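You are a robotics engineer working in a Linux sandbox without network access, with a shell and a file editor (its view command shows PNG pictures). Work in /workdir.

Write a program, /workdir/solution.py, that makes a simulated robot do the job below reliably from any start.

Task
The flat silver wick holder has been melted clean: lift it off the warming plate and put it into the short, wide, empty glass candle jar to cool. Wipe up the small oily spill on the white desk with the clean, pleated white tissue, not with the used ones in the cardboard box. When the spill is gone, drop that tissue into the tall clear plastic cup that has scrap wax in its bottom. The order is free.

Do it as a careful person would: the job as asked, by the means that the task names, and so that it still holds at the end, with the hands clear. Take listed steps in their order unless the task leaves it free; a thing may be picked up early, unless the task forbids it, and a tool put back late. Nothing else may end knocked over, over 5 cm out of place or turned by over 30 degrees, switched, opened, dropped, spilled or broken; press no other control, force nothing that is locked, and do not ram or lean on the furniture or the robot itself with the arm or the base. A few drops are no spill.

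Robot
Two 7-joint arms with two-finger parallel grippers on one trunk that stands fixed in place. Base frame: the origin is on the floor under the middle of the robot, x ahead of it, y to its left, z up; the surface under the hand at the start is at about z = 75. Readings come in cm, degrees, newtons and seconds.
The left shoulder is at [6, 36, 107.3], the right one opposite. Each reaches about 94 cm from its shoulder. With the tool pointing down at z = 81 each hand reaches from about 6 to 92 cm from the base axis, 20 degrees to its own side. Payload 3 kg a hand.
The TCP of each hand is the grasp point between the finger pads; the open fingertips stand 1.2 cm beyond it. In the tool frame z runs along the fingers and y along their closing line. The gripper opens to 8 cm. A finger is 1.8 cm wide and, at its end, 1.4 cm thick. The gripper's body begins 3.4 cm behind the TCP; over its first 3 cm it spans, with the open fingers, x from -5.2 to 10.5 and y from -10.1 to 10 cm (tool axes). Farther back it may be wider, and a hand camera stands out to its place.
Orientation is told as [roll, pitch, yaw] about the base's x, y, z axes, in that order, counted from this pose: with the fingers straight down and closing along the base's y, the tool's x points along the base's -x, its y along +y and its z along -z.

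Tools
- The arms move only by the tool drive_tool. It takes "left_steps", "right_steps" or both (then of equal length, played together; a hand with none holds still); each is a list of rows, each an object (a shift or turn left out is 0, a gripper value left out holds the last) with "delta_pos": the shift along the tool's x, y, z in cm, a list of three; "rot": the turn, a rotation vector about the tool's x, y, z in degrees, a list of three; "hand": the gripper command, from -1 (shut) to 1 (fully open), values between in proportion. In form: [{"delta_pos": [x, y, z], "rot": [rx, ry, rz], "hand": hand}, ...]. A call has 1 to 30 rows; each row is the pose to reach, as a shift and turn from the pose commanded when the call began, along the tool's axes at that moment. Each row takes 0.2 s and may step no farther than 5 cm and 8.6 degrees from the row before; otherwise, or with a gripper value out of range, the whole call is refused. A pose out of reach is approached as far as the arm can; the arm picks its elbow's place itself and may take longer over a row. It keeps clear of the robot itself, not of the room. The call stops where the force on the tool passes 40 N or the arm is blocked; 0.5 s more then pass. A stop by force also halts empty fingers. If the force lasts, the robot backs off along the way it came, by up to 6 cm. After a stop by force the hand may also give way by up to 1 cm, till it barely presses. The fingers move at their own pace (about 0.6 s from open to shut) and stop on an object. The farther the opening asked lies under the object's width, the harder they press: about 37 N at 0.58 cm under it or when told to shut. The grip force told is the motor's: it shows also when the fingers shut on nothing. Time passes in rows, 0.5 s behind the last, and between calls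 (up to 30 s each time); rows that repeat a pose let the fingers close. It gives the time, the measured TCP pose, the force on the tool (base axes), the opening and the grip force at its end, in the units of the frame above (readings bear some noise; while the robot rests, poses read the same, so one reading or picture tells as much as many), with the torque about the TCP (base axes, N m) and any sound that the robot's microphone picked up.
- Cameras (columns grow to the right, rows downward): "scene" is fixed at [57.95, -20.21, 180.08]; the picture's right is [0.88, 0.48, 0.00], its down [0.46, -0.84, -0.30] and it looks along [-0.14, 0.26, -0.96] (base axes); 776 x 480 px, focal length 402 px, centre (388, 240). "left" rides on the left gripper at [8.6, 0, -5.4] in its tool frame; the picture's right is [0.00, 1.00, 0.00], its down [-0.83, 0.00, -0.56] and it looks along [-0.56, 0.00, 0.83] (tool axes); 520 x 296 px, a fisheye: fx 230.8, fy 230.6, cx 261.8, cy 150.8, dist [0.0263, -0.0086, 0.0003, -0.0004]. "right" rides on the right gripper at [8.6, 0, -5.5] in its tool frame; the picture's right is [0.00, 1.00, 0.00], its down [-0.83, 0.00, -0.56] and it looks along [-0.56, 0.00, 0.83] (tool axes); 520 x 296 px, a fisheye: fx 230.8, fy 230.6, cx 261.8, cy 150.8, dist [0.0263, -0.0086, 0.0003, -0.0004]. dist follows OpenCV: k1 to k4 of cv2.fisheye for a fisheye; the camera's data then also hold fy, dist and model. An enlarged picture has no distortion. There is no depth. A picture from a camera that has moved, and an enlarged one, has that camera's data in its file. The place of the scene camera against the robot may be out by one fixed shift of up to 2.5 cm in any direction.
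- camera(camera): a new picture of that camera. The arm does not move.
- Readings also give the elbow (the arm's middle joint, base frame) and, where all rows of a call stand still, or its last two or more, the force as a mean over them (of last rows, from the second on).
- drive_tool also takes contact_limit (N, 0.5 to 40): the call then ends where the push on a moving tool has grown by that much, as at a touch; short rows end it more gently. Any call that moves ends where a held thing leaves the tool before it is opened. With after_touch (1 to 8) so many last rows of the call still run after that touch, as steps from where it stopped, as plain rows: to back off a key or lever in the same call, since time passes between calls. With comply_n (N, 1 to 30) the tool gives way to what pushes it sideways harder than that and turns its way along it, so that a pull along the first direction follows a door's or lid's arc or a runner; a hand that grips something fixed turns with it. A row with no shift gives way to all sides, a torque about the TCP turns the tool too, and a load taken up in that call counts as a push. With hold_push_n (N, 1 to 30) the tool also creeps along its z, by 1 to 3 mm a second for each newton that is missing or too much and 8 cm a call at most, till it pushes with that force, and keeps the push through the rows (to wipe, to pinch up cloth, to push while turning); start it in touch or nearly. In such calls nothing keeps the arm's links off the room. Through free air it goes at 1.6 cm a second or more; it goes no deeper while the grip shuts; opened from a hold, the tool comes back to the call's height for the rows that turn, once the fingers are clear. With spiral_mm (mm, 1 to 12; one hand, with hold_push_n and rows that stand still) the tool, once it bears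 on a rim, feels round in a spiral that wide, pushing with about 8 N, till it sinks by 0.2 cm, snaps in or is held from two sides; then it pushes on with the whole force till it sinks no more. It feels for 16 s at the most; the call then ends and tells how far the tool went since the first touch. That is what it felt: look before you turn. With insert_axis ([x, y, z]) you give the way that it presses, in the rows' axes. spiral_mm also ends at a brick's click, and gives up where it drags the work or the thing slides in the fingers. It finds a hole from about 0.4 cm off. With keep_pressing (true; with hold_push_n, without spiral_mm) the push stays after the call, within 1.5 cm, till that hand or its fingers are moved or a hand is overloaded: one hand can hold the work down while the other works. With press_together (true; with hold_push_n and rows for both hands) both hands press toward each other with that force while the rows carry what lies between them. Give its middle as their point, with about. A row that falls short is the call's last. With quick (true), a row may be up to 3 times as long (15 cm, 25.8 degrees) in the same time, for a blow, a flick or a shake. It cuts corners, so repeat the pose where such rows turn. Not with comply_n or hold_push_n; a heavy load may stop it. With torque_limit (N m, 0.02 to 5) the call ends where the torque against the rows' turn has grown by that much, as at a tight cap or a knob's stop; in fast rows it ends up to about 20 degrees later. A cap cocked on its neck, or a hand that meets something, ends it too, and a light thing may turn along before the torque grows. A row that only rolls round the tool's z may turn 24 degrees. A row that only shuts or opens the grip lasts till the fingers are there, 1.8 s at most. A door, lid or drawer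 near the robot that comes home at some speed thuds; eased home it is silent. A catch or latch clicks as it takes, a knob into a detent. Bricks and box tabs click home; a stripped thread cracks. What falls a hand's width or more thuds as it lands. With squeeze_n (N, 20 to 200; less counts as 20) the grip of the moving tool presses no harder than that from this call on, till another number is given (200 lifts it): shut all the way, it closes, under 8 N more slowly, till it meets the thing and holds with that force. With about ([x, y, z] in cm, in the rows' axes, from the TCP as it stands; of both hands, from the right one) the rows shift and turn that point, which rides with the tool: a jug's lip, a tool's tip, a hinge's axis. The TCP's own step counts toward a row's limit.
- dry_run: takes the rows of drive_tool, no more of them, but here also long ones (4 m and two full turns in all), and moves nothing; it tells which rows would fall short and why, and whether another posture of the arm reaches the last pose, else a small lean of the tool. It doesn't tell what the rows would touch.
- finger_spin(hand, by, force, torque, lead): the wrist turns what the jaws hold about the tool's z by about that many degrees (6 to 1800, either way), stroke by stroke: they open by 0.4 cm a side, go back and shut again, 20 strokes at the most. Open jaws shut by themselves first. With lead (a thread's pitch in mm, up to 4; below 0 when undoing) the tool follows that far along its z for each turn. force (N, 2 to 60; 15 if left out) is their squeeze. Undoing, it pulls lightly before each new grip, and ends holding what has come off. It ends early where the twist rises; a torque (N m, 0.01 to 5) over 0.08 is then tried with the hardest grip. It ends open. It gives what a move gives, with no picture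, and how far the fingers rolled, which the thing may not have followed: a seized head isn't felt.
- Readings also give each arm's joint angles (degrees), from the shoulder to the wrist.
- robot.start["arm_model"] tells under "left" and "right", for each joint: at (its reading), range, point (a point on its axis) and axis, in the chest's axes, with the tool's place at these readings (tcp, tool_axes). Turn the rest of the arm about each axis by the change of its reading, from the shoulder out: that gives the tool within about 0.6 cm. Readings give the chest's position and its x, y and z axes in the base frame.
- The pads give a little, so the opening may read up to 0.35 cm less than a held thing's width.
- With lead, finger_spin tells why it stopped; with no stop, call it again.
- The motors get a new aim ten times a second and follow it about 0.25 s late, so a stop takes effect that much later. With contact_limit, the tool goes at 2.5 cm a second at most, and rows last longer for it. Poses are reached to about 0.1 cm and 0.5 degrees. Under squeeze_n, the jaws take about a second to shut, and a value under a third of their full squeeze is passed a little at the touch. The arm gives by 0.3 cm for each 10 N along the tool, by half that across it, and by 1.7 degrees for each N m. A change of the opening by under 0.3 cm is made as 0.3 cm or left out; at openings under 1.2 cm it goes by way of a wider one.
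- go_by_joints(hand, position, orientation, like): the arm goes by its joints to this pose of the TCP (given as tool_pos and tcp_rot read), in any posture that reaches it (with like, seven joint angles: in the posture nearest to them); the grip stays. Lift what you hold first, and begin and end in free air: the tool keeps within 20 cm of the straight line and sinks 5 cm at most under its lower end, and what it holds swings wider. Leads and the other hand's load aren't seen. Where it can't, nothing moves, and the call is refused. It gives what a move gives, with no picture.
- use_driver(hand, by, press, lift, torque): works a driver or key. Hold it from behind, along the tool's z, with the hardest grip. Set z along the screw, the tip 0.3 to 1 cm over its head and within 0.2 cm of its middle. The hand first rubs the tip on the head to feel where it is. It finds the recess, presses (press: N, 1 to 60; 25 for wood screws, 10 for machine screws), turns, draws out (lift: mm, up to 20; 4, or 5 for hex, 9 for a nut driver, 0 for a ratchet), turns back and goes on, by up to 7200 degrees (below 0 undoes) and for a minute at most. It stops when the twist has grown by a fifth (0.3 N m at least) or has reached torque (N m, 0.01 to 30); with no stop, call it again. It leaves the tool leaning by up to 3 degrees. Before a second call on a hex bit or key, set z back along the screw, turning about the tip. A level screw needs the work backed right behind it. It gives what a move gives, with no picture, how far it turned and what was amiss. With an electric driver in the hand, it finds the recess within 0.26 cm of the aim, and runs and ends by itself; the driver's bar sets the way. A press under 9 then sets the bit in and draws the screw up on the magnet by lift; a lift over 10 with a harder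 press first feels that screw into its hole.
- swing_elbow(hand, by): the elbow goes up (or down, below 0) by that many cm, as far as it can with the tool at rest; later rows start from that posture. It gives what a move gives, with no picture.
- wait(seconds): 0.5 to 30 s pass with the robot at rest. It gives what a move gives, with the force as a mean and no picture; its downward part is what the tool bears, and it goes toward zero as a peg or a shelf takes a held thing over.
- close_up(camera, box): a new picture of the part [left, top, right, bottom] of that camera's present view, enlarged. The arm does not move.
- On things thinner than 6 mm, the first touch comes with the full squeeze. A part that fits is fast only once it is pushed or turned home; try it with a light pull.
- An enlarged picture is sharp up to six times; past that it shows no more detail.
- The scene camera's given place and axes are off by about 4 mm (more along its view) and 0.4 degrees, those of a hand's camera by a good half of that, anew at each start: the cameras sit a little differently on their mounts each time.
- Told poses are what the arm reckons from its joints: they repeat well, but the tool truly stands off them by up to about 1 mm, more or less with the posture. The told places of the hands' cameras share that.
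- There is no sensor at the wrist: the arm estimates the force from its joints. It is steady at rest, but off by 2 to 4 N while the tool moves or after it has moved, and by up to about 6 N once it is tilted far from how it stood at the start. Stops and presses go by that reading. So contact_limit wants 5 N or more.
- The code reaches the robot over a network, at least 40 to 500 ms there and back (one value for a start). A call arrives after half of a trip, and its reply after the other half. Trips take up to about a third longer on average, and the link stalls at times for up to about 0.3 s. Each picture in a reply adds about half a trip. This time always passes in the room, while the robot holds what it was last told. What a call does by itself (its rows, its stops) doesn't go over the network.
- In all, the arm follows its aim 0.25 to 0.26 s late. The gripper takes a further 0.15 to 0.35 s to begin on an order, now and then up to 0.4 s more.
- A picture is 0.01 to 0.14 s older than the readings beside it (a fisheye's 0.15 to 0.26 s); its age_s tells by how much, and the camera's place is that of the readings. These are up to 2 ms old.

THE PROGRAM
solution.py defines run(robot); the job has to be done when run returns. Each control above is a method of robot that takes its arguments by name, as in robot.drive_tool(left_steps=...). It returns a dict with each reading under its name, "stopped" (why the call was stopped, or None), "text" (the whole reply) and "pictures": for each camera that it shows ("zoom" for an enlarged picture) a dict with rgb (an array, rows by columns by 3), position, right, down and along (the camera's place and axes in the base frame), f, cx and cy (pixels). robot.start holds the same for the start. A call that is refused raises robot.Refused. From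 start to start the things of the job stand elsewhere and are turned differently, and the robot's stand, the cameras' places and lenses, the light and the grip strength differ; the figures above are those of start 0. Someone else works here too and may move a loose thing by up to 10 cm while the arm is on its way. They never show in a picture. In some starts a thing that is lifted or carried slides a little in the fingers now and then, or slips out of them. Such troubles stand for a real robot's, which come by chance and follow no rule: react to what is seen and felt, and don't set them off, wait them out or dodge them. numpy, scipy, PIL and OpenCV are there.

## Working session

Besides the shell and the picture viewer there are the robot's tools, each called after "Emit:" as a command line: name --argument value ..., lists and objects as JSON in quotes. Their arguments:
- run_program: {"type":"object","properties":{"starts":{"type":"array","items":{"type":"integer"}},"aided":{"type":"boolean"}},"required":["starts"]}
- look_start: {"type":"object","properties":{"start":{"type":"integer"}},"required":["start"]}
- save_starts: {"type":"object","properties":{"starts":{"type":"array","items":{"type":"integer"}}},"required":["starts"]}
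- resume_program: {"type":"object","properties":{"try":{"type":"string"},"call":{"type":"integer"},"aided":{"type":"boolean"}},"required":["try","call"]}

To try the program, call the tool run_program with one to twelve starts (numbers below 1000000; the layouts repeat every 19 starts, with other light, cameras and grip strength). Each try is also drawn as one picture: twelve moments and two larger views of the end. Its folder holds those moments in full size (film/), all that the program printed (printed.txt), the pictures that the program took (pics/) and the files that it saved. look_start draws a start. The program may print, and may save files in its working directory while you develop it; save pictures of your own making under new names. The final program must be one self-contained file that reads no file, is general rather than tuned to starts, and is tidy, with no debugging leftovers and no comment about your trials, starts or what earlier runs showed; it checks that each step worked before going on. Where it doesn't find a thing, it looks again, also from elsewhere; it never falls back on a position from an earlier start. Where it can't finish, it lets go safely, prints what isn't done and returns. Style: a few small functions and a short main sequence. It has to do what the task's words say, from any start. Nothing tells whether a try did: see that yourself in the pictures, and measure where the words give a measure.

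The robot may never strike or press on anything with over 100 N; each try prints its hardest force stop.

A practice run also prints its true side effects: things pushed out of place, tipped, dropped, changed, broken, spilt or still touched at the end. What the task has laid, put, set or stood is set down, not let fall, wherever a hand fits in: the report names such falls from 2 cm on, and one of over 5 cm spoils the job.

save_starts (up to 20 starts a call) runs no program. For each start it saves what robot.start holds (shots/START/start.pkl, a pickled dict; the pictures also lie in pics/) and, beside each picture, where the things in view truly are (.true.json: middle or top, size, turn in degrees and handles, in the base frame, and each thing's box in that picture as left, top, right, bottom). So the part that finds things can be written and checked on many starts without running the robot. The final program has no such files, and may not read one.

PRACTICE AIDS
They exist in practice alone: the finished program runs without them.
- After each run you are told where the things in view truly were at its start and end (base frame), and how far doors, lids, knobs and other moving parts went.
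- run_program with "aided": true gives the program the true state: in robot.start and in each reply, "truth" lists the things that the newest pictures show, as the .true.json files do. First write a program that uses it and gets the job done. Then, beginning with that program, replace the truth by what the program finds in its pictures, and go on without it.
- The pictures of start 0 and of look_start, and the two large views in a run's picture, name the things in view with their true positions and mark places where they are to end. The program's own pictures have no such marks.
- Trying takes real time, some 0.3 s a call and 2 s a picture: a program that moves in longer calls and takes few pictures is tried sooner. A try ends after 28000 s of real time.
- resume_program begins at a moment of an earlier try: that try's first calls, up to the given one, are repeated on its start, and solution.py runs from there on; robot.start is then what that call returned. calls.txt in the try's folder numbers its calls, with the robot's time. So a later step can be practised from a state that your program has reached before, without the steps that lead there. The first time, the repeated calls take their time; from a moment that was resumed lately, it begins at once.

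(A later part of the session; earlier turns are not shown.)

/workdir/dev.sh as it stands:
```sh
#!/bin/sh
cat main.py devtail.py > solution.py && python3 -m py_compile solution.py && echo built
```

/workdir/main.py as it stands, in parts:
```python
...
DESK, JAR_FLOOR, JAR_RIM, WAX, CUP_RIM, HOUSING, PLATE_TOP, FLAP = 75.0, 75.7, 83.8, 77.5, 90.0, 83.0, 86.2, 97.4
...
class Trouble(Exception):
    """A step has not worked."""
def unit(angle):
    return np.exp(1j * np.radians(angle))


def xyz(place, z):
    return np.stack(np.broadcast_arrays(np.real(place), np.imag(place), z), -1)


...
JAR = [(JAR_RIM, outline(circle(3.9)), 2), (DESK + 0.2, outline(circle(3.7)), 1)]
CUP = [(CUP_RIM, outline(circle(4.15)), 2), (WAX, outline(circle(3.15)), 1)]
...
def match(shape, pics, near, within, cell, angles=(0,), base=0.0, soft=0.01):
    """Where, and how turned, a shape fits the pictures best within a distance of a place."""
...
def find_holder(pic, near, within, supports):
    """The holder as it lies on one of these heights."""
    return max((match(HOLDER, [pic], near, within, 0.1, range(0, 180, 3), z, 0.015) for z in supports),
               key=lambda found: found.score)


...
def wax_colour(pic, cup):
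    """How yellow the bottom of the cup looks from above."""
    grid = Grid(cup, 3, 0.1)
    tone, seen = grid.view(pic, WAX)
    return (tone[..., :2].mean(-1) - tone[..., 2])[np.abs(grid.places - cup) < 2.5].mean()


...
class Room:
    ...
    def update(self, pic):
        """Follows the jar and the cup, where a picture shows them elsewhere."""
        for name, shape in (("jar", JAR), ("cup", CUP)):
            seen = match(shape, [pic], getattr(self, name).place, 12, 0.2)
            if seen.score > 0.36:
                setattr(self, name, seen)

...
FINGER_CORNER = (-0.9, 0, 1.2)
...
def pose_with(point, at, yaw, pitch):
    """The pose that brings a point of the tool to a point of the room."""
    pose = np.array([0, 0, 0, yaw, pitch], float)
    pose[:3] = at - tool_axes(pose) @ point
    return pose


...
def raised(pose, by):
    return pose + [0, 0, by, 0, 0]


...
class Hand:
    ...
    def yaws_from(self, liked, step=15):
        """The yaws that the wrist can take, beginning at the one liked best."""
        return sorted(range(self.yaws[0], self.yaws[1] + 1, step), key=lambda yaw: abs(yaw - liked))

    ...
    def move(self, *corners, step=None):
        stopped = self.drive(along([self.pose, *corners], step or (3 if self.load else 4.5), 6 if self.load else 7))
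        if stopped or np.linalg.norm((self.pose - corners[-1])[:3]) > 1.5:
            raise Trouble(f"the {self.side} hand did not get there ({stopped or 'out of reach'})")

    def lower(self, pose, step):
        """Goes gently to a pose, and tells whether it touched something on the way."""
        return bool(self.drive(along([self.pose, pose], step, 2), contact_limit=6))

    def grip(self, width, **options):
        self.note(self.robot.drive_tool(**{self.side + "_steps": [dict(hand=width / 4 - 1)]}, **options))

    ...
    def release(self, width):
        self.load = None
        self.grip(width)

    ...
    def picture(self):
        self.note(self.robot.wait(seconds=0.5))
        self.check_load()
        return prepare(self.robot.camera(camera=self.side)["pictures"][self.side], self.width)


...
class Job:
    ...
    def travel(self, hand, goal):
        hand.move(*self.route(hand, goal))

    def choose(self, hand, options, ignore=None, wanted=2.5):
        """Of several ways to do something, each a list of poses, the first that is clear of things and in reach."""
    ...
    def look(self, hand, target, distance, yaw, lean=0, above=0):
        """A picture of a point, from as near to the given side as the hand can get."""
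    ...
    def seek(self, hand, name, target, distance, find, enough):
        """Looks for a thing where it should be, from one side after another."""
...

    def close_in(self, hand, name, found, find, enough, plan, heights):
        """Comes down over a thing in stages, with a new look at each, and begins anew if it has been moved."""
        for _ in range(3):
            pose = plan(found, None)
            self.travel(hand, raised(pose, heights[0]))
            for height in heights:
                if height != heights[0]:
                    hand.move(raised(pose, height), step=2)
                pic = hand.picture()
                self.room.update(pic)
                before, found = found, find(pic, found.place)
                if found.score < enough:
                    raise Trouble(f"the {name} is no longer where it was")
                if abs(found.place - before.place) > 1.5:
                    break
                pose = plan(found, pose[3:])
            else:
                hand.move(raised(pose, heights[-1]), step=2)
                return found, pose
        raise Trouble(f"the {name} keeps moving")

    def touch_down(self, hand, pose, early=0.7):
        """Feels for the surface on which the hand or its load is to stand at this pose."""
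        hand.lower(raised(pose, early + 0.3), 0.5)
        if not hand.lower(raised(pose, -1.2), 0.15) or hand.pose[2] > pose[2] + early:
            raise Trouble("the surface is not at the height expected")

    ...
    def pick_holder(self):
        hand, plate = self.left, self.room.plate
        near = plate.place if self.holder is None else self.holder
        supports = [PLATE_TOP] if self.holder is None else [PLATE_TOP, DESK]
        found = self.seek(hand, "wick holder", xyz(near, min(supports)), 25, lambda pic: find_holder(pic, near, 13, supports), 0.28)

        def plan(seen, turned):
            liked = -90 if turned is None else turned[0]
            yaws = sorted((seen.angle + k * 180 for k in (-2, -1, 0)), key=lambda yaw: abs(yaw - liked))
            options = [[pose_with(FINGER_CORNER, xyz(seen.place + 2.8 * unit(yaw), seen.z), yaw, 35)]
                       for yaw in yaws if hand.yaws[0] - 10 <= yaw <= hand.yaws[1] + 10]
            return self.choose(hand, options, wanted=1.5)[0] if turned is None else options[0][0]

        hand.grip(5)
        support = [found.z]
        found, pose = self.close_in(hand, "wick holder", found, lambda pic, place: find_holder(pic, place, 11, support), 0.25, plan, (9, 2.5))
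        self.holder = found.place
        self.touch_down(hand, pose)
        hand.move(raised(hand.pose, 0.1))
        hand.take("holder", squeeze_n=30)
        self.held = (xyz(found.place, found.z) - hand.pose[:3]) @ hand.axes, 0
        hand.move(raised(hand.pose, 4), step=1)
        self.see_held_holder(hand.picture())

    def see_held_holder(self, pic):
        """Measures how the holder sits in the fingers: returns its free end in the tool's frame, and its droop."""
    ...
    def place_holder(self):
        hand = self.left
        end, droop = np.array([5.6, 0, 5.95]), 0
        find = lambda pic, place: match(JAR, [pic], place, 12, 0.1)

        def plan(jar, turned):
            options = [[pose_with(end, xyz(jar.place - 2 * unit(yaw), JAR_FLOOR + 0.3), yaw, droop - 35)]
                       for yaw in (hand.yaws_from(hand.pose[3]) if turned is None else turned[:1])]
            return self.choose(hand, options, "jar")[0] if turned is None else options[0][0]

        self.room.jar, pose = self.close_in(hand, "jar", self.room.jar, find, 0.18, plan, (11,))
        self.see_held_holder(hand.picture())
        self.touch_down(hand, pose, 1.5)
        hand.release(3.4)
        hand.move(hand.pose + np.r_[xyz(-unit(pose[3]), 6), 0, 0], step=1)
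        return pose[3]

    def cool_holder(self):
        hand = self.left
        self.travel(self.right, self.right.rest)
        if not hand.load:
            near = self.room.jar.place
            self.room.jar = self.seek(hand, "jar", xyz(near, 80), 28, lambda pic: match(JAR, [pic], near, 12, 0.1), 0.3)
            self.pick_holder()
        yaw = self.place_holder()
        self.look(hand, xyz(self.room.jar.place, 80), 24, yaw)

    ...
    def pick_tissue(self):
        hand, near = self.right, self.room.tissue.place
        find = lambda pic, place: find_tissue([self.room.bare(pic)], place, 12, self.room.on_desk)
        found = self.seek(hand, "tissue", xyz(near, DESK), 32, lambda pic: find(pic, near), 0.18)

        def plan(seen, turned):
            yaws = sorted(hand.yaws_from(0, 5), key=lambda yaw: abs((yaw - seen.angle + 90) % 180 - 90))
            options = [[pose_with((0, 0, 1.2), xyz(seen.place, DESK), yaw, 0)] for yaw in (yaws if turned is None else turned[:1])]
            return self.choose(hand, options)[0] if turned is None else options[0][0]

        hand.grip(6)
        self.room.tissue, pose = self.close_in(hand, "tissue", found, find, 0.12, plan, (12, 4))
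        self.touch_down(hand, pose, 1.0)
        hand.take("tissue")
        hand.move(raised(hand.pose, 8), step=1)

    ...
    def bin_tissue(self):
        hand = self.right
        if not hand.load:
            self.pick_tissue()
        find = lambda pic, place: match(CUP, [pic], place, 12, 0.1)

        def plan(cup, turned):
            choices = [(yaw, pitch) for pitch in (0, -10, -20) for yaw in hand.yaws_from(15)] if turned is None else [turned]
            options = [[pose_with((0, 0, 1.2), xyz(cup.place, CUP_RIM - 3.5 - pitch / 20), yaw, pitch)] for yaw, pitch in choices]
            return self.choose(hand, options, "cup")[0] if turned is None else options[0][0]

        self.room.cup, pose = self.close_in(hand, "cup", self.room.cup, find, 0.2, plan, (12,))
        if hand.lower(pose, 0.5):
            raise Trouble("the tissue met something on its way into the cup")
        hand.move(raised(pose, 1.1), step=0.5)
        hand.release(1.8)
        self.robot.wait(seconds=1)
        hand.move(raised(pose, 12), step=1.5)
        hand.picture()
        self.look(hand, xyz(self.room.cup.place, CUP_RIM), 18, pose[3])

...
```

View /workdir/viz/m.png

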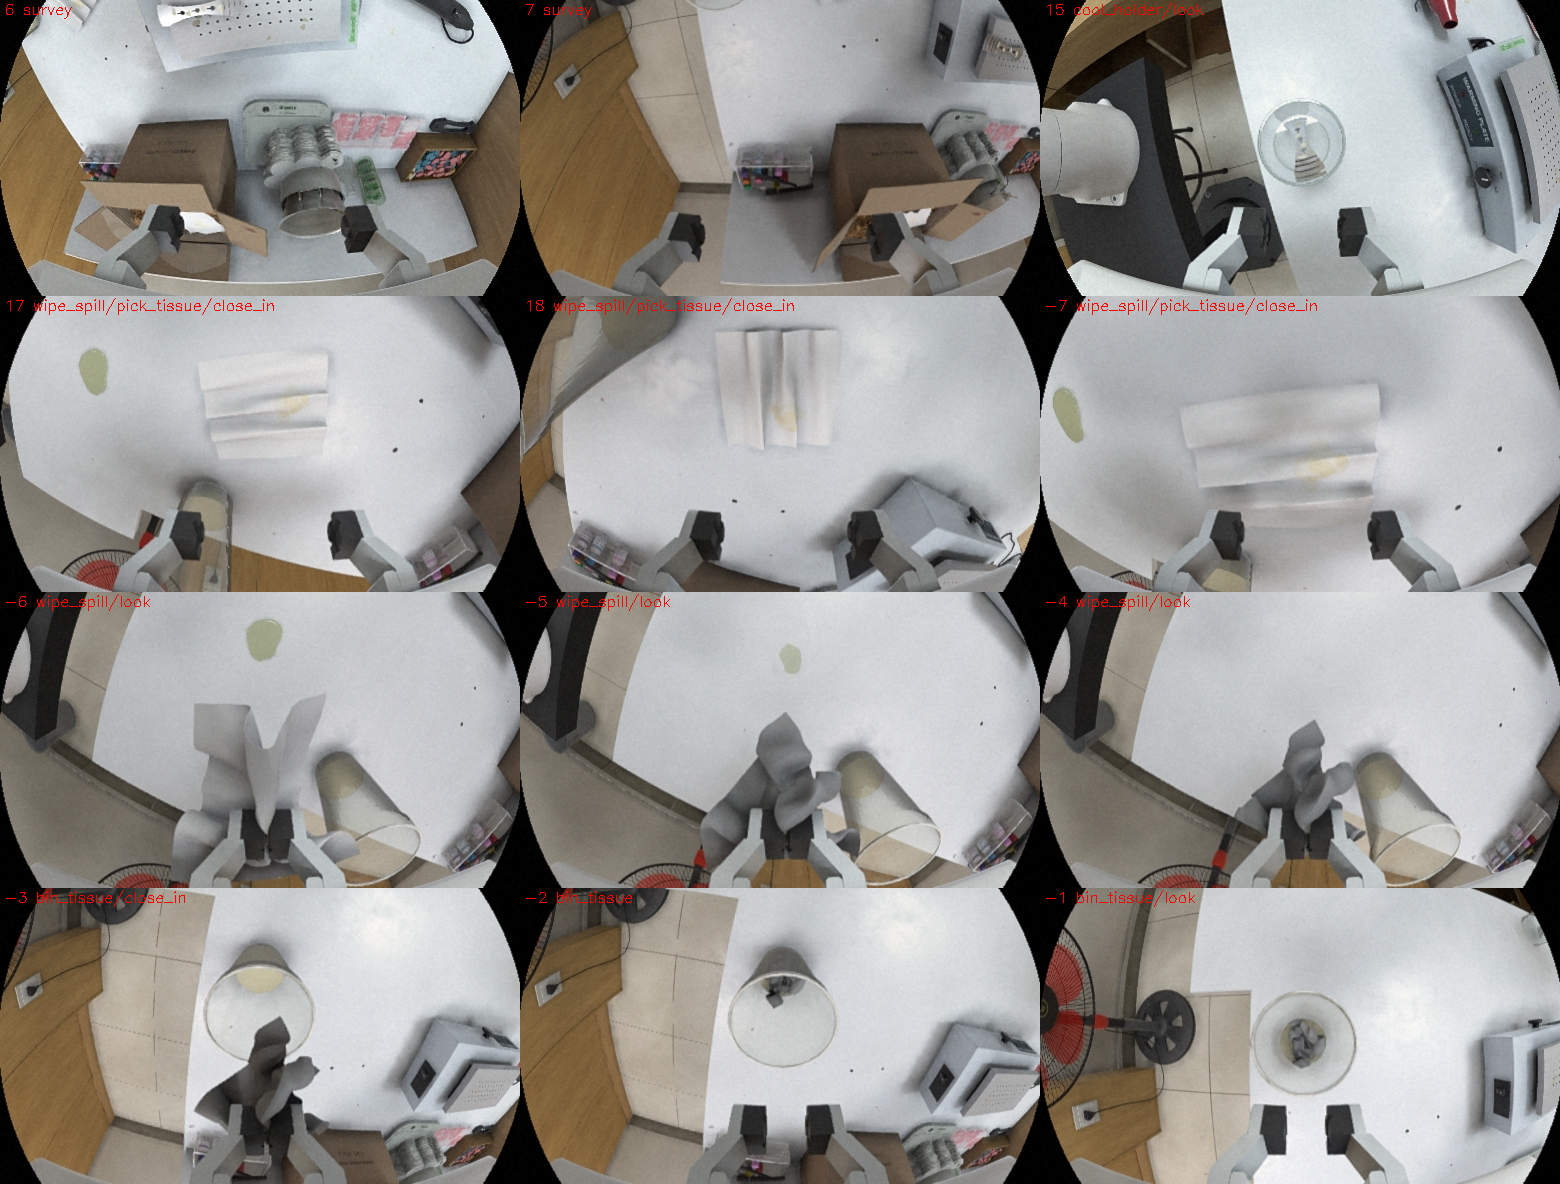

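```bash
cd /workdir && python3 - <<'E'
import re
s=open('main.py').read()
a=s.index('    def close_in('); b=s.index('    def touch_down(')
s=s[:a]+'''    def close_in(self, hand, name, found, pose, find, enough, heights, slack=1.5):
        """Comes down over a thing in stages and checks at each that it is still there. Returns the corrected pose."""
        self.travel(hand, raised(pose, heights[0]))
        for height in heights:
            hand.move(raised(pose, height), step=2)
            pic = hand.picture()
            self.room.update(pic)
            seen = find(pic, found.place)
            if seen.score < enough or abs(seen.place - found.place) > slack:
                raise Trouble(f"the {name} is no longer where it was")
        shift = seen.place - found.place if slack <= 1.5 else 0j
        pose = pose + [shift.real, shift.imag, 0, 0, 0]
        hand.move(raised(pose, heights[-1]))
        return pose

'''+s[b:]
a=s.index('        def plan(seen, turned):\n            liked'); b=s.index('        self.holder = found.place')
s=s[:a]+'''        yaws = sorted((found.angle - k * 180 for k in range(3)), key=lambda yaw: abs(yaw + 90))
        pose, = self.choose(hand, ([pose_with(FINGER_CORNER, xyz(found.place + 2.8 * unit(yaw), found.z), yaw, 35)]
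                                   for yaw in yaws if hand.yaws[0] - 10 <= yaw <= hand.yaws[1] + 10), wanted=1.5)
        hand.grip(5)
        pose = self.close_in(hand, "wick holder", found, pose, lambda pic, place: find_holder(pic, place, 11, [found.z]), 0.22, (9, 2.5))
'''+s[b:]
a=s.index('        def plan(jar, turned):'); b=s.index('        self.see_held_holder(hand.picture())\n        self.touch_down')
s=s[:a]+'''        pose, = self.choose(hand, ([pose_with(end, xyz(jar.place - 2 * unit(yaw), JAR_FLOOR + 0.1), yaw, droop - 35)]
                                   for yaw in hand.yaws_from(hand.pose[3])), "jar")
        pose = self.close_in(hand, "jar", jar, pose, find, 0.16, (10,))
'''+s[b:]
s=s.replace('''        find = lambda pic, place: match(JAR, [pic], place, 12, 0.1)
''','''        find = lambda pic, place: match(JAR, [pic], place, 12, 0.1)
        jar = self.room.jar
''')
s=s.replace('hand.release(3.4)','hand.release(2.8)')
s=s.replace('''        if not hand.load:
            near = self.room.jar.place
            self.room.jar = self.seek(hand, "jar", xyz(near, 80), 28, lambda pic: match(JAR, [pic], near, 12, 0.1), 0.3)
            self.pick_holder()
''','''        near = self.room.jar.place
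        self.room.jar = self.seek(hand, "jar", xyz(near, 80), 28, lambda pic: match(JAR, [pic], near, 12, 0.1), 0.3)
        if not hand.load:
            self.pick_holder()
''')
a=s.index('        def plan(seen, turned):\n            yaws'); b=s.index('        self.touch_down(hand, pose, 1.0)')
s=s[:a]+'''        self.room.tissue = found
        yaws = sorted(hand.yaws_from(0, 10), key=lambda yaw: abs((yaw - found.angle + 90) % 180 - 90))
        pose, = self.choose(hand, ([pose_with((0, 0, 1.2), xyz(found.place, DESK), yaw, 0)] for yaw in yaws), wanted=2)
        hand.grip(6)
        pose = self.close_in(hand, "tissue", found, pose, find, 0.12, (12, 5), slack=3)
'''+s[b:]
a=s.index('        def plan(cup, turned):'); b=s.index('        if hand.lower(pose, 0.5):')
s=s[:a]+'''        near = self.room.cup.place
        cup = self.room.cup = self.seek(hand, "cup", xyz(near, CUP_RIM - 4), 22, lambda pic: find(pic, near), 0.3)
        pose, = self.choose(hand, ([pose_with((0, 0, 1.2), xyz(cup.place, CUP_RIM - 3.5 - pitch / 20), yaw, pitch)]
                                   for pitch in (0, -10, -20) for yaw in hand.yaws_from(15)), "cup")
        pose = self.close_in(hand, "cup", cup, pose, find, 0.2, (12,))
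'''+s[b:]
s=s.replace("        self.look(hand, xyz(self.room.cup.place, CUP_RIM), 18, pose[3])","        wax_colour(self.look(hand, xyz(self.room.cup.place, CUP_RIM), 18, pose[3]), self.room.cup.place)")
s=s.replace("        for name, shape in ((\"jar\", JAR), (\"cup\", CUP)):\n            seen = match(shape, [pic], getattr(self, name).place, 12, 0.2)\n            if seen.score > 0.36:","        for name, shape in ((\"jar\", JAR), (\"cup\", CUP)):\n            seen = match(shape, [pic], getattr(self, name).place, 12, 0.2)\n            if seen.score > 0.36 and abs(seen.place - getattr(self, name).place) > 1:")
open('main.py','w').write(s)
E
./dev.sh
```

```text
built
```

Emit:
run_program --starts '[39,40,41,42,43,44]' --aided true

```text
start 39: the program ran to its end; ended at 286 s after 157 calls; force stops 0; side effects: tissue is still touched; picture: runs/013_start39/film.png
truly, at the start (base frame, cm): waxy wick holder middle [66.0, 19.7, 86.6], turned 90.0 degrees; empty candle jar middle [31.1, 23.9, 79.4], turned -27.0 degrees; tissue middle [58.9, -12.7, 75.5], its own corners [[51.7, -11.7, 75.0], [57.5, -19.8, 75.2], [66.1, -13.8, 75.4], [60.1, -5.5, 75.0]], 85% lying open; plastic cup middle [63.5, -26.1, 82.5], turned -79.0 degrees; warming plate middle [64.1, 20.1, 80.6], turned -82.0 degrees; front box flap middle [87.1, 3.1, 97.4], turned to 181.1 degrees (shut 0.0, open 200.0); warming plate dial middle [55.2, 17.5, 79.5], turned to 0.0 degrees (shut 0.0, open 210.0); left box flap middle [99.4, 19.0, 98.8], turned to 158.1 degrees (shut 0.0, open 200.0); warming plate switch middle [66.8, 5.5, 80.6], turned to -0.0 degrees (shut 0.0, open 24.0); used tissue middle [92.8, 2.9, 95.9], its own corners [[90.9, 3.3, 98.5], [91.5,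 1.3, 97.9], [96.2, -0.5, 94.3], [92.9, 7.4, 95.4]], 90% lying open; gold spoon middle [97.3, 34.3, 92.6], turned -27.0 degrees; pressed bale of shredded paper middle [95.7, 8.8, 90.4], turned -88.0 degrees; melting pot middle [98.2, 32.3, 91.5], turned -74.0 degrees; used tissue middle [100.3, 7.9, 95.1], its own corners [[95.4, 9.9, 95.0], [94.8, 3.0, 93.8], [108.0, 5.7, 95.0], [105.1, 14.8, 95.2]], 100% lying open; flower plaque middle [97.5, 30.9, 85.9], turned -89.0 degrees; tare key middle [86.8, 22.9, 76.8], slid to -0.0 (shut 0.0, open 0.2)
truly, at the end (base frame, cm): waxy wick holder middle [31.4, 24.2, 80.0], turned 72.0 degrees; empty candle jar middle [31.4, 24.0, 79.4], turned -28.0 degrees; tissue middle [45.2, -47.8, 113.4], its own corners [[44.9, -45.9, 110.6], [41.1, -47.3, 112.3], [45.2, -49.8, 110.4], [48.3, -46.9, 112.3]], 20% lying open; plastic cup middle [63.5, -26.1, 82.5], turned -79.0 degrees; heat gun switch middle [60.8, 54.0, 80.3], turned to -0.0 degrees (shut 0.0, open 24.0); heat gun cord middle [64.9, 75.1, 94.7]; heat gun middle [60.0, 50.2, 77.4], turned -103.0 degrees
truly, parts that move: front box flap turns from 0 (shut) to 200 (open) degrees: 181.1 at the start, 181.1 to 181.1 on the way, 181.1 at the end; warming plate dial turns from 0 (shut) to 210 (open) degrees: 0 at the start, 0 to 0 on the way, 0 at the end; left box flap turns from 0 (shut) to 200 (open) degrees: 158.1 at the start, 158.1 to 158.1 on the way, 158.1 at the end; warming plate switch turns from 0 (shut) to 24 (open) degrees: -0 at the start, -0 to -0 on the way, -0 at the end; tare key slides from 0 (shut) to 2 (open) mm: -0 at the start, -0 to -0 on the way, -0 at the end; heat gun switch turns from 0 (shut) to 24 (open) degrees: -0 at the start, -0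 to -0 on the way, -0 at the end; right box flap turns from 0 (shut) to 200 (open) degrees: 136.1 at the start, 136.1 to 136.1 on the way, 136.1 at the end
Trying again: the wick holder is no longer where it was

start 40: the program ran to its end; ended at 232 s after 158 calls; force stops 0; side effects: none; picture: runs/013_start40/film.png
truly, at the start (base frame, cm): waxy wick holder middle [55.7, 35.3, 86.6], turned -81.0 degrees; empty candle jar middle [40.8, 39.5, 79.4], turned 175.0 degrees; tissue middle [53.9, -2.7, 75.5], its own corners [[46.7, -1.7, 75.0], [52.5, -9.8, 75.2], [61.1, -3.8, 75.4], [55.1, 4.5, 75.0]], 85% lying open; plastic cup middle [77.5, -8.0, 82.5], turned -84.0 degrees; front box flap middle [82.1, 13.1, 97.4], turned to 181.1 degrees (shut 0.0, open 200.0); right box flap middle [95.5, -0.9, 100.2], turned to 136.1 degrees (shut 0.0, open 200.0); used tissue middle [87.8, 12.9, 95.9], its own corners [[85.9, 13.3, 98.5], [86.5, 11.3, 97.9], [91.2, 9.5, 94.3], [87.9, 17.5, 95.4]], 90% lying open; warming plate switch middle [61.8, 15.5, 80.6], turned to -0.0 degrees (shut 0.0, open 24.0); soft wad of shredded paper middle [91.3, 7.9, 89.8]; warming plate middle [59.1, 30.1, 80.6], turned -82.0 degrees
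truly, at the end (base frame, cm): waxy wick holder middle [40.8, 40.0, 80.0], turned -73.0 degrees; empty candle jar middle [40.8, 39.9, 79.4], turned 177.0 degrees; tissue middle [77.9, -7.9, 78.2], its own corners [[75.5, -6.4, 77.9], [77.0, -9.6, 77.4], [80.0, -9.7, 79.6], [77.5, -5.7, 77.9]], 20% lying open; plastic cup middle [77.5, -8.0, 82.5], turned -84.0 degrees; heat gun switch middle [55.9, 64.0, 80.3], turned to -0.0 degrees (shut 0.0, open 24.0); heat gun middle [55.0, 60.2, 77.4], turned -103.0 degrees; warming plate dial middle [50.2, 27.5, 79.5], turned to 0.0 degrees (shut 0.0, open 210.0); warming plate middle [59.1, 30.1, 80.6], turned -82.0 degrees; fan rotor middle [47.3, -76.1, 82.4], turned to 0.0 degrees (shut 0.0, open 360.0); fan head middle [47.4, -77.1, 82.4], turned to -0.0 degrees (shut 0.0, open 25.0); heat gun cord middle [59.9, 85.1, 94.7]
truly, parts that move: front box flap turns from 0 (shut) to 200 (open) degrees: 181.1 at the start, 181.1 to 181.1 on the way, 181.1 at the end; right box flap turns from 0 (shut) to 200 (open) degrees: 136.1 at the start, 136.1 to 136.1 on the way, 136.1 at the end; warming plate switch turns from 0 (shut) to 24 (open) degrees: -0 at the start, -0 to -0 on the way, -0 at the end; warming plate dial turns from 0 (shut) to 210 (open) degrees: 0 at the start, 0 to 0 on the way, 0 at the end; left box flap turns from 0 (shut) to 200 (open) degrees: 158.1 at the start, 158.1 to 158.1 on the way, 158.1 at the end; back box flap turns from 0 (shut) to 200 (open) degrees: 89 at the start, 89 to 89 on the way, 89 at the end; fan rotor turns from 0 (shut) to 360 (open) degrees: 0 at the start, 0 to 0 on the way, 0 at the end; tare key slides from 0 (shut) to 2 (open) mm: -0 at the start, -0 to -0 on the way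, -0 at the end
Trying again: the tissue is no longer where it was

start 41: the program ran to its end; ended at 236 s after 138 calls; force stops 1, the hardest at 40 N; side effects: none; picture: runs/013_start41/film.png
truly, at the start (base frame, cm): waxy wick holder middle [62.0, 26.6, 86.6], turned 4.0 degrees; empty candle jar middle [33.1, 8.0, 79.4], turned -28.0 degrees; tissue middle [58.9, -12.7, 75.5], its own corners [[51.7, -11.7, 75.0], [57.5, -19.8, 75.2], [66.1, -13.8, 75.4], [60.1, -5.5, 75.0]], 85% lying open; plastic cup middle [67.0, -24.5, 82.5], turned 171.0 degrees; front box flap middle [87.1, 3.1, 97.4], turned to 181.1 degrees (shut 0.0, open 200.0); warming plate middle [64.1, 20.1, 80.6], turned -82.0 degrees; warming plate dial middle [55.2, 17.5, 79.5], turned to 0.0 degrees (shut 0.0, open 210.0); warming plate switch middle [66.8, 5.6, 80.6], turned to -0.0 degrees (shut 0.0, open 24.0); used tissue middle [92.8, 2.9, 95.9], its own corners [[90.9, 3.3, 98.5], [91.5, 1.3, 97.9], [96.2, -0.5, 94.3], [92.9, 7.5, 95.4]], 90% lying open; left box flap middle [99.4, 19.0, 98.8], turned to 158.1 degrees (shut 0.0, open 200.0); pressed bale of shredded paper middle [95.7, 8.8, 90.4], turned -88.0 degrees; used tissue middle [100.3, 7.9, 95.1], its own corners [[95.4, 9.9, 95.0], [94.8, 3.0, 93.8], [108.0, 5.8, 95.0], [105.1, 14.8, 95.2]], 100% lying open; gold spoon middle [97.3, 34.3, 92.6], turned -27.0 degrees; melting pot middle [98.2, 32.3, 91.5], turned -74.0 degrees
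truly, at the end (base frame, cm): waxy wick holder middle [34.4, 7.8, 80.5], turned -13.0 degrees; empty candle jar middle [33.1, 8.0, 79.4], turned -28.0 degrees; tissue middle [66.7, -24.7, 78.4], its own corners [[64.8, -22.4, 80.7], [69.6, -23.5, 77.6], [69.1, -25.9, 78.6], [66.4, -26.2, 77.4]], 18% lying open; plastic cup middle [67.0, -24.5, 82.5], turned 171.0 degrees; heat gun switch middle [60.8, 54.1, 80.3], turned to -0.0 degrees (shut 0.0, open 24.0); heat gun cord middle [64.8, 75.1, 94.7]; heat gun middle [60.0, 50.2, 77.4], turned -103.0 degrees
truly, parts that move: front box flap turns from 0 (shut) to 200 (open) degrees: 181.1 at the start, 181.1 to 181.1 on the way, 181.1 at the end; warming plate dial turns from 0 (shut) to 210 (open) degrees: 0 at the start, 0 to 0 on the way, 0 at the end; warming plate switch turns from 0 (shut) to 24 (open) degrees: -0 at the start, -0 to -0 on the way, -0 at the end; left box flap turns from 0 (shut) to 200 (open) degrees: 158.1 at the start, 158.1 to 158.1 on the way, 158.1 at the end; heat gun switch turns from 0 (shut) to 24 (open) degrees: -0 at the start, -0 to -0 on the way, -0 at the end; right box flap turns from 0 (shut) to 200 (open) degrees: 136.1 at the start, 136.1 to 136.1 on the way, 136.1 at the end; tare key slides from 0 (shut) to 2 (open) mm: -0 at the start, -0 to -0 on the way, -0 at the end

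start 42: the program ran to its end; ended at 295 s after 181 calls; force stops 0; side effects: tissue is still touched; picture: runs/013_start42/film.png
truly, at the start (base frame, cm): waxy wick holder middle [62.7, 23.6, 86.6], turned -94.0 degrees; empty candle jar middle [37.1, 27.8, 79.4], turned 10.0 degrees; tissue middle [58.9, -12.7, 75.5], its own corners [[51.7, -11.7, 75.0], [57.5, -19.8, 75.2], [66.1, -13.8, 75.4], [60.1, -5.5, 75.0]], 85% lying open; plastic cup middle [54.1, -26.3, 82.5], turned -22.0 degrees; warming plate middle [64.1, 20.1, 80.6], turned -82.0 degrees; front box flap middle [87.1, 3.1, 97.4], turned to 181.1 degrees (shut 0.0, open 200.0); warming plate dial middle [55.2, 17.5, 79.5], turned to 0.0 degrees (shut 0.0, open 210.0); warming plate switch middle [66.8, 5.5, 80.6], turned to -0.0 degrees (shut 0.0, open 24.0); left box flap middle [99.4, 19.0, 98.8], turned to 158.1 degrees (shut 0.0, open 200.0); used tissue middle [92.8, 2.9, 95.9], its own corners [[90.9, 3.3, 98.5], [91.5, 1.3, 97.9], [96.2, -0.5, 94.3], [92.9, 7.4, 95.4]], 90% lying open
truly, at the end (base frame, cm): waxy wick holder middle [36.9, 27.3, 80.3], turned -89.0 degrees; empty candle jar middle [37.0, 27.9, 79.4], turned 10.0 degrees; tissue middle [45.0, -48.4, 113.2], its own corners [[40.5, -47.3, 110.1], [43.6, -50.7, 112.0], [48.3, -50.1, 112.0], [47.2, -47.1, 110.2]], 19% lying open; plastic cup middle [54.1, -26.3, 82.5], turned -22.0 degrees; heat gun switch middle [60.8, 54.0, 80.3], turned to -0.0 degrees (shut 0.0, open 24.0); heat gun cord middle [64.9, 75.1, 94.7]; heat gun middle [60.0, 50.2, 77.4], turned -103.0 degrees
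truly, parts that move: front box flap turns from 0 (shut) to 200 (open) degrees: 181.1 at the start, 181.1 to 181.1 on the way, 181.1 at the end; warming plate dial turns from 0 (shut) to 210 (open) degrees: 0 at the start, 0 to 0 on the way, 0 at the end; warming plate switch turns from 0 (shut) to 24 (open) degrees: -0 at the start, -0 to -0 on the way, -0 at the end; left box flap turns from 0 (shut) to 200 (open) degrees: 158.1 at the start, 158.1 to 158.1 on the way, 158.1 at the end; heat gun switch turns from 0 (shut) to 24 (open) degrees: -0 at the start, -0 to -0 on the way, -0 at the end; right box flap turns from 0 (shut) to 200 (open) degrees: 136.1 at the start, 136.1 to 136.1 on the way, 136.1 at the end; tare key slides from 0 (shut) to 2 (open) mm: -0 at the start, -0 to -0 on the way, -0 at the end
Trying again: the holder is not in the fingers
Trying again: the holder is not in the fingers
Trying again: the right hand has no clear way
Trying again: the right hand has no clear way
Trying again: the right hand has no clear way
Trying again: the right hand has no clear way
Trying again: the right hand has no clear way
Trying again: the right hand has no clear way
Not done: the spill is not wiped up
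Not done: the tissue is not in the cup

start 43: the program ran to its end; ended at 241 s after 145 calls; force stops 0; side effects: tissue is still touched; picture: runs/013_start43/film.png
truly, at the start (base frame, cm): waxy wick holder middle [62.7, 17.0, 86.6], turned -113.0 degrees; empty candle jar middle [34.2, 19.8, 79.4], turned 24.0 degrees; tissue middle [58.9, -12.7, 75.5], its own corners [[51.7, -11.7, 75.0], [57.5, -19.8, 75.2], [66.1, -13.8, 75.4], [60.1, -5.5, 75.0]], 85% lying open; plastic cup middle [80.8, -22.1, 82.5], turned 146.0 degrees; warming plate middle [64.1, 20.1, 80.6], turned -82.0 degrees; front box flap middle [87.1, 3.1, 97.4], turned to 181.1 degrees (shut 0.0, open 200.0); warming plate dial middle [55.2, 17.5, 79.5], turned to 0.0 degrees (shut 0.0, open 210.0); warming plate switch middle [66.8, 5.6, 80.6], turned to -0.0 degrees (shut 0.0, open 24.0); left box flap middle [99.4, 19.0, 98.8], turned to 158.1 degrees (shut 0.0, open 200.0); used tissue middle [92.8, 2.9, 95.9], its own corners [[90.9, 3.3, 98.5], [91.5, 1.3, 97.9], [96.2, -0.5, 94.3], [92.9, 7.5, 95.4]], 90% lying open
truly, at the end (base frame, cm): waxy wick holder middle [34.6, 20.1, 80.0], turned -121.0 degrees; empty candle jar middle [34.5, 19.9, 79.4], turned 24.0 degrees; tissue middle [44.8, -47.8, 113.8], its own corners [[43.1, -46.0, 111.6], [43.0, -50.4, 113.0], [47.1, -50.6, 112.0], [46.1, -44.4, 112.8]], 26% lying open; plastic cup middle [80.8, -22.1, 82.5], turned 146.0 degrees; heat gun switch middle [60.8, 54.1, 80.3], turned to -0.0 degrees (shut 0.0, open 24.0); heat gun cord middle [64.8, 75.1, 94.7]; heat gun middle [60.0, 50.2, 77.4], turned -103.0 degrees
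truly, parts that move: front box flap turns from 0 (shut) to 200 (open) degrees: 181.1 at the start, 181.1 to 181.1 on the way, 181.1 at the end; warming plate dial turns from 0 (shut) to 210 (open) degrees: 0 at the start, 0 to 0 on the way, 0 at the end; warming plate switch turns from 0 (shut) to 24 (open) degrees: -0 at the start, -0 to -0 on the way, -0 at the end; left box flap turns from 0 (shut) to 200 (open) degrees: 158.1 at the start, 158.1 to 158.1 on the way, 158.1 at the end; heat gun switch turns from 0 (shut) to 24 (open) degrees: -0 at the start, -0 to -0 on the way, -0 at the end; right box flap turns from 0 (shut) to 200 (open) degrees: 136.1 at the start, 136.1 to 136.1 on the way, 136.1 at the end; tare key slides from 0 (shut) to 2 (open) mm: -0 at the start, -0 to -0 on the way, -0 at the end

start 44: the program ran to its end; ended at 231 s after 159 calls; force stops 0; side effects: none; picture: runs/013_start44/film.png
truly, at the start (base frame, cm): waxy wick holder middle [68.5, 22.3, 86.6], turned -16.0 degrees; empty candle jar middle [50.3, -1.7, 79.4], turned 36.0 degrees; tissue middle [63.9, -12.7, 75.5], its own corners [[56.7, -11.7, 75.0], [62.5, -19.8, 75.2], [71.1, -13.8, 75.4], [65.1, -5.5, 75.0]], 85% lying open; plastic cup middle [72.6, -28.7, 82.5], turned -44.0 degrees; warming plate middle [69.1, 20.1, 80.6], turned -82.0 degrees; front box flap middle [92.1, 3.1, 97.4], turned to 181.1 degrees (shut 0.0, open 200.0); warming plate dial middle [60.2, 17.5, 79.5], turned to 0.0 degrees (shut 0.0, open 210.0); warming plate switch middle [71.8, 5.5, 80.6], turned to -0.0 degrees (shut 0.0, open 24.0)
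truly, at the end (base frame, cm): waxy wick holder middle [68.5, 22.3, 86.6], turned -16.0 degrees; empty candle jar middle [50.3, -1.7, 79.4], turned 36.0 degrees; tissue middle [72.0, -28.9, 78.4], its own corners [[72.9, -25.8, 78.9], [72.4, -31.7, 80.1], [70.7, -30.8, 78.4], [71.1, -26.7, 77.4]], 19% lying open; plastic cup middle [72.6, -28.7, 82.5], turned -44.0 degrees; heat gun cord middle [69.9, 75.1, 94.7]; heat gun middle [65.0, 50.2, 77.4], turned -103.0 degrees
truly, parts that move: front box flap turns from 0 (shut) to 200 (open) degrees: 181.1 at the start, 181.1 to 181.1 on the way, 181.1 at the end; warming plate dial turns from 0 (shut) to 210 (open) degrees: 0 at the start, 0 to 0 on the way, 0 at the end; warming plate switch turns from 0 (shut) to 24 (open) degrees: -0 at the start, -0 to -0 on the way, -0 at the end; heat gun switch turns from 0 (shut) to 24 (open) degrees: -0 at the start, -0 to -0 on the way, -0 at the end; left box flap turns from 0 (shut) to 200 (open) degrees: 158.1 at the start, 158.1 to 158.1 on the way, 158.1 at the end; right box flap turns from 0 (shut) to 200 (open) degrees: 136.1 at the start, 136.1 to 136.1 on the way, 136.1 at the end
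Trying again: the left hand has no clear way
Trying again: the left hand has no clear way
Trying again: the left hand has no clear way
Trying again: the left hand has no clear way
Trying again: the left hand has no clear way
Trying again: the left hand has no clear way
Not done: the wick holder is not in the jar
```

```bash
cd /workdir && cat > lg.sh <<'E'
#!/bin/sh
grep -v survey $1/log.txt | grep -Ev 'match (jar|cup) .* s0\.0' | sed 's/cool_holder\///; s/wipe_spill\///; s/bin_tissue\///; s/stopped in row \([0-9]*\).*the force on the tool changed.*/TOUCH\1/; s/{.contact_limit.: 6}/CL/; s/ None None//; s/ z0.0//; s/hand would fall short//;s/  */ /g' | cut -c1-${W:-150}
E
echo 39; ./lg.sh runs/013_start39 | grep -B6 -A8 '!!!'; ./lg.sh runs/013_start39 | tail -16; echo 41;  ./lg.sh runs/013_start41 | grep -E 'place_holder|held|moved (waxy|empty)'; echo 44; ./lg.sh runs/013_start44 | grep -m1 -B9 '!!!'
```

```text
39
 find_holder holder (66.2,19.8) a90 s0.46 z86.2 err 0.2
 moved waxy wick holder [66.0, 19.7, 86.6] -> [61.0, 25.1, 86.6] 91.0 0
40 66s pick_holder/close_in left 4 [66.0, 17.05, 90.17] [ 0 35 -90] w 5.0 0.0 F [-1 -1 -1] 
42 picture 11 pick_holder/close_in
 match jar (31.4,24.6) a0 s0.13 err 0.8
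 find_holder holder (61.2,25.3) a90 s0.51 z86.2 err 0.3
!!! Trying again: the wick holder is no longer where it was
43 72s travel right 1 [45.0, -48.06, 115.0] [0 0 0] w 7.99 0.0 F [ 0 0 -1] 
45 75s seek/look/travel left 10 [32.1, 20.41, 98.74] [ 0 34 -75] w 5.0 0.0 F [-2 -1 -1] 
47 picture 12 seek/look
 match jar (31.4,24.1) a0 s0.54 err 0.3
 match jar (31.4,24.1) a0 s0.52 err 0.3
49 80s pick_holder/seek/look/travel left 8 [65.1, 17.08, 102.02] [ 0 34 -75] w 5.0 0.1 F [-2 0 -1] 
51 picture 13 pick_holder/seek/look
 match jar (31.4,24.2) a0 s0.47 err 0.5
 moved tissue [63.3, -25.8, 87.6] -> [63.3, -25.7, 87.1]
145 269s bin_tissue right 1 CL [63.36, -25.72, 87.69] [ 0 0 15] w 0.22 5.7 F [-2 -1 0] 
 moved tissue [63.3, -25.7, 87.1] -> [63.2, -25.7, 88.0]
146 270s bin_tissue right 3 [63.26, -25.72, 88.79] [ 0 0 15] w 0.22 6.2 F [-2 -3 -2] 
147 272s bin_tissue right 1 [63.26, -25.72, 88.78] [ 0 0 15] w 1.81 0.1 F [-2 -3 -2] 
 moved tissue [63.2, -25.6, 87.7] -> [63.2, -25.6, 98.2]
149 276s bin_tissue right 8 [63.24, -25.79, 99.74] [ 0 0 15] w 1.81 0.0 F [-1 -1 -1] 
151 picture 28 bin_tissue
 moved tissue [63.2, -25.6, 98.2] -> [66.9, -25.4, 97.2]
153 280s look/travel right 6 [67.61, -25.61, 98.69] [ 0 34 0] w 1.81 0.0 F [-2 -2 -2] 
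155 picture 29 look
 match cup (63.5,-25.8) a0 s0.40 err 0.3
 wax_colour 0.15891865 
156 283s withdraw/travel left 1 [45.04, 47.98, 114.96] [0 0 0] w 2.81 0.0 F [ 0 0 -1] 
 moved tissue [66.9, -25.4, 97.2] -> [45.2, -47.8, 113.3]
157 286s withdraw/travel right 8 [45.04, -48.05, 115.0] [0 0 0] w 1.81 0.0 F [-1 0 -2] 
41
 moved waxy wick holder [62.2, 26.7, 86.6] -> [62.3, 26.7, 90.0] 4.0 9
 see_held_holder [4.41 0.37 6.84] 10 
 moved waxy wick holder [62.3, 26.7, 90.1] -> [33.3, 8.4, 90.9] -9.0 80
53 77s place_holder/close_in/travel left 19 [32.34, 8.32, 93.85] [ 0 -35 0] w 1.93 24.5 F [0 0 0] 
54 78s place_holder/close_in left 1 [32.33, 8.1, 93.83] [ 0 -35 0] w 1.93 24.4 F [ 0 1 -1] 
56 picture 13 place_holder/close_in
 moved waxy wick holder [33.2, 8.3, 90.9] -> [33.6, 8.1, 91.2] -10.0 79
57 81s place_holder/close_in left 1 [32.64, 7.96, 93.97] [ 0 -35 0] w 1.84 30.1 F [ 0 1 -1] 
59 picture 14 place_holder
 see_held_holder [4.27 0.1 6.7 ] 10 
 moved waxy wick holder [33.6, 8.1, 91.2] -> [33.5, 8.1, 82.9] -12.0 80
60 88s place_holder/touch_down left 17 CL [32.53, 7.98, 85.62] [ 0 -35 0] w 1.84 30.1 F [-1 0 0] 
 moved waxy wick holder [33.5, 8.1, 82.9] -> [33.5, 8.1, 80.9] -11.0 79
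61 92s place_holder/touch_down left 20 CL [32.55, 7.96, 83.68] [ 0 -35 0] w 1.84 29.5 F [-2 0 2] TOUCH16
 moved waxy wick holder [33.5, 8.1, 80.9] -> [34.4, 7.8, 80.5] -13.0 60
62 93s place_holder left 1 [32.55, 7.95, 83.68] [ 0 -35 0] w 2.84 0.0 F [-2 0 1] 
63 95s place_holder left 7 [31.64, 7.95, 89.67] [ 0 -35 0] w 2.84 0.0 F [-1 0 0] 
44
 match jar (50.5,-1.4) a0 s0.58 err 0.4
 match cup (61.5,-28.6) a0 s0.14 err 11.1
 match jar (50.5,-1.5) a0 s0.56 err 0.3
30 pick_holder/seek/look/choose dry: left : row 1 (row 1: the arm is stretched; short by 1.9 cm and 0.0 degrees; no clear posture reaches the last
31 pick_holder/seek/look/choose dry: left : row 1 (row 1: the arm is stretched; short by 6.1 cm and 7.0 degrees; no clear posture reaches the last
33 41s pick_holder/seek/look/travel left 7 [71.73, 23.79, 101.89] [ 0 34 45] w 8.01 0.0 F [ 1 -1 0] 
35 picture 9 pick_holder/seek/look
 find_holder holder (68.4,22.4) a165 s0.51 z86.2 err 0.1
36 pick_holder/choose dry: left : row 5, 6 (row 5: joint 7 at its end (1 is at the shoulder); short by 0.2 cm and 39.0 degrees; another 
!!! Trying again: the left hand has no clear way
```

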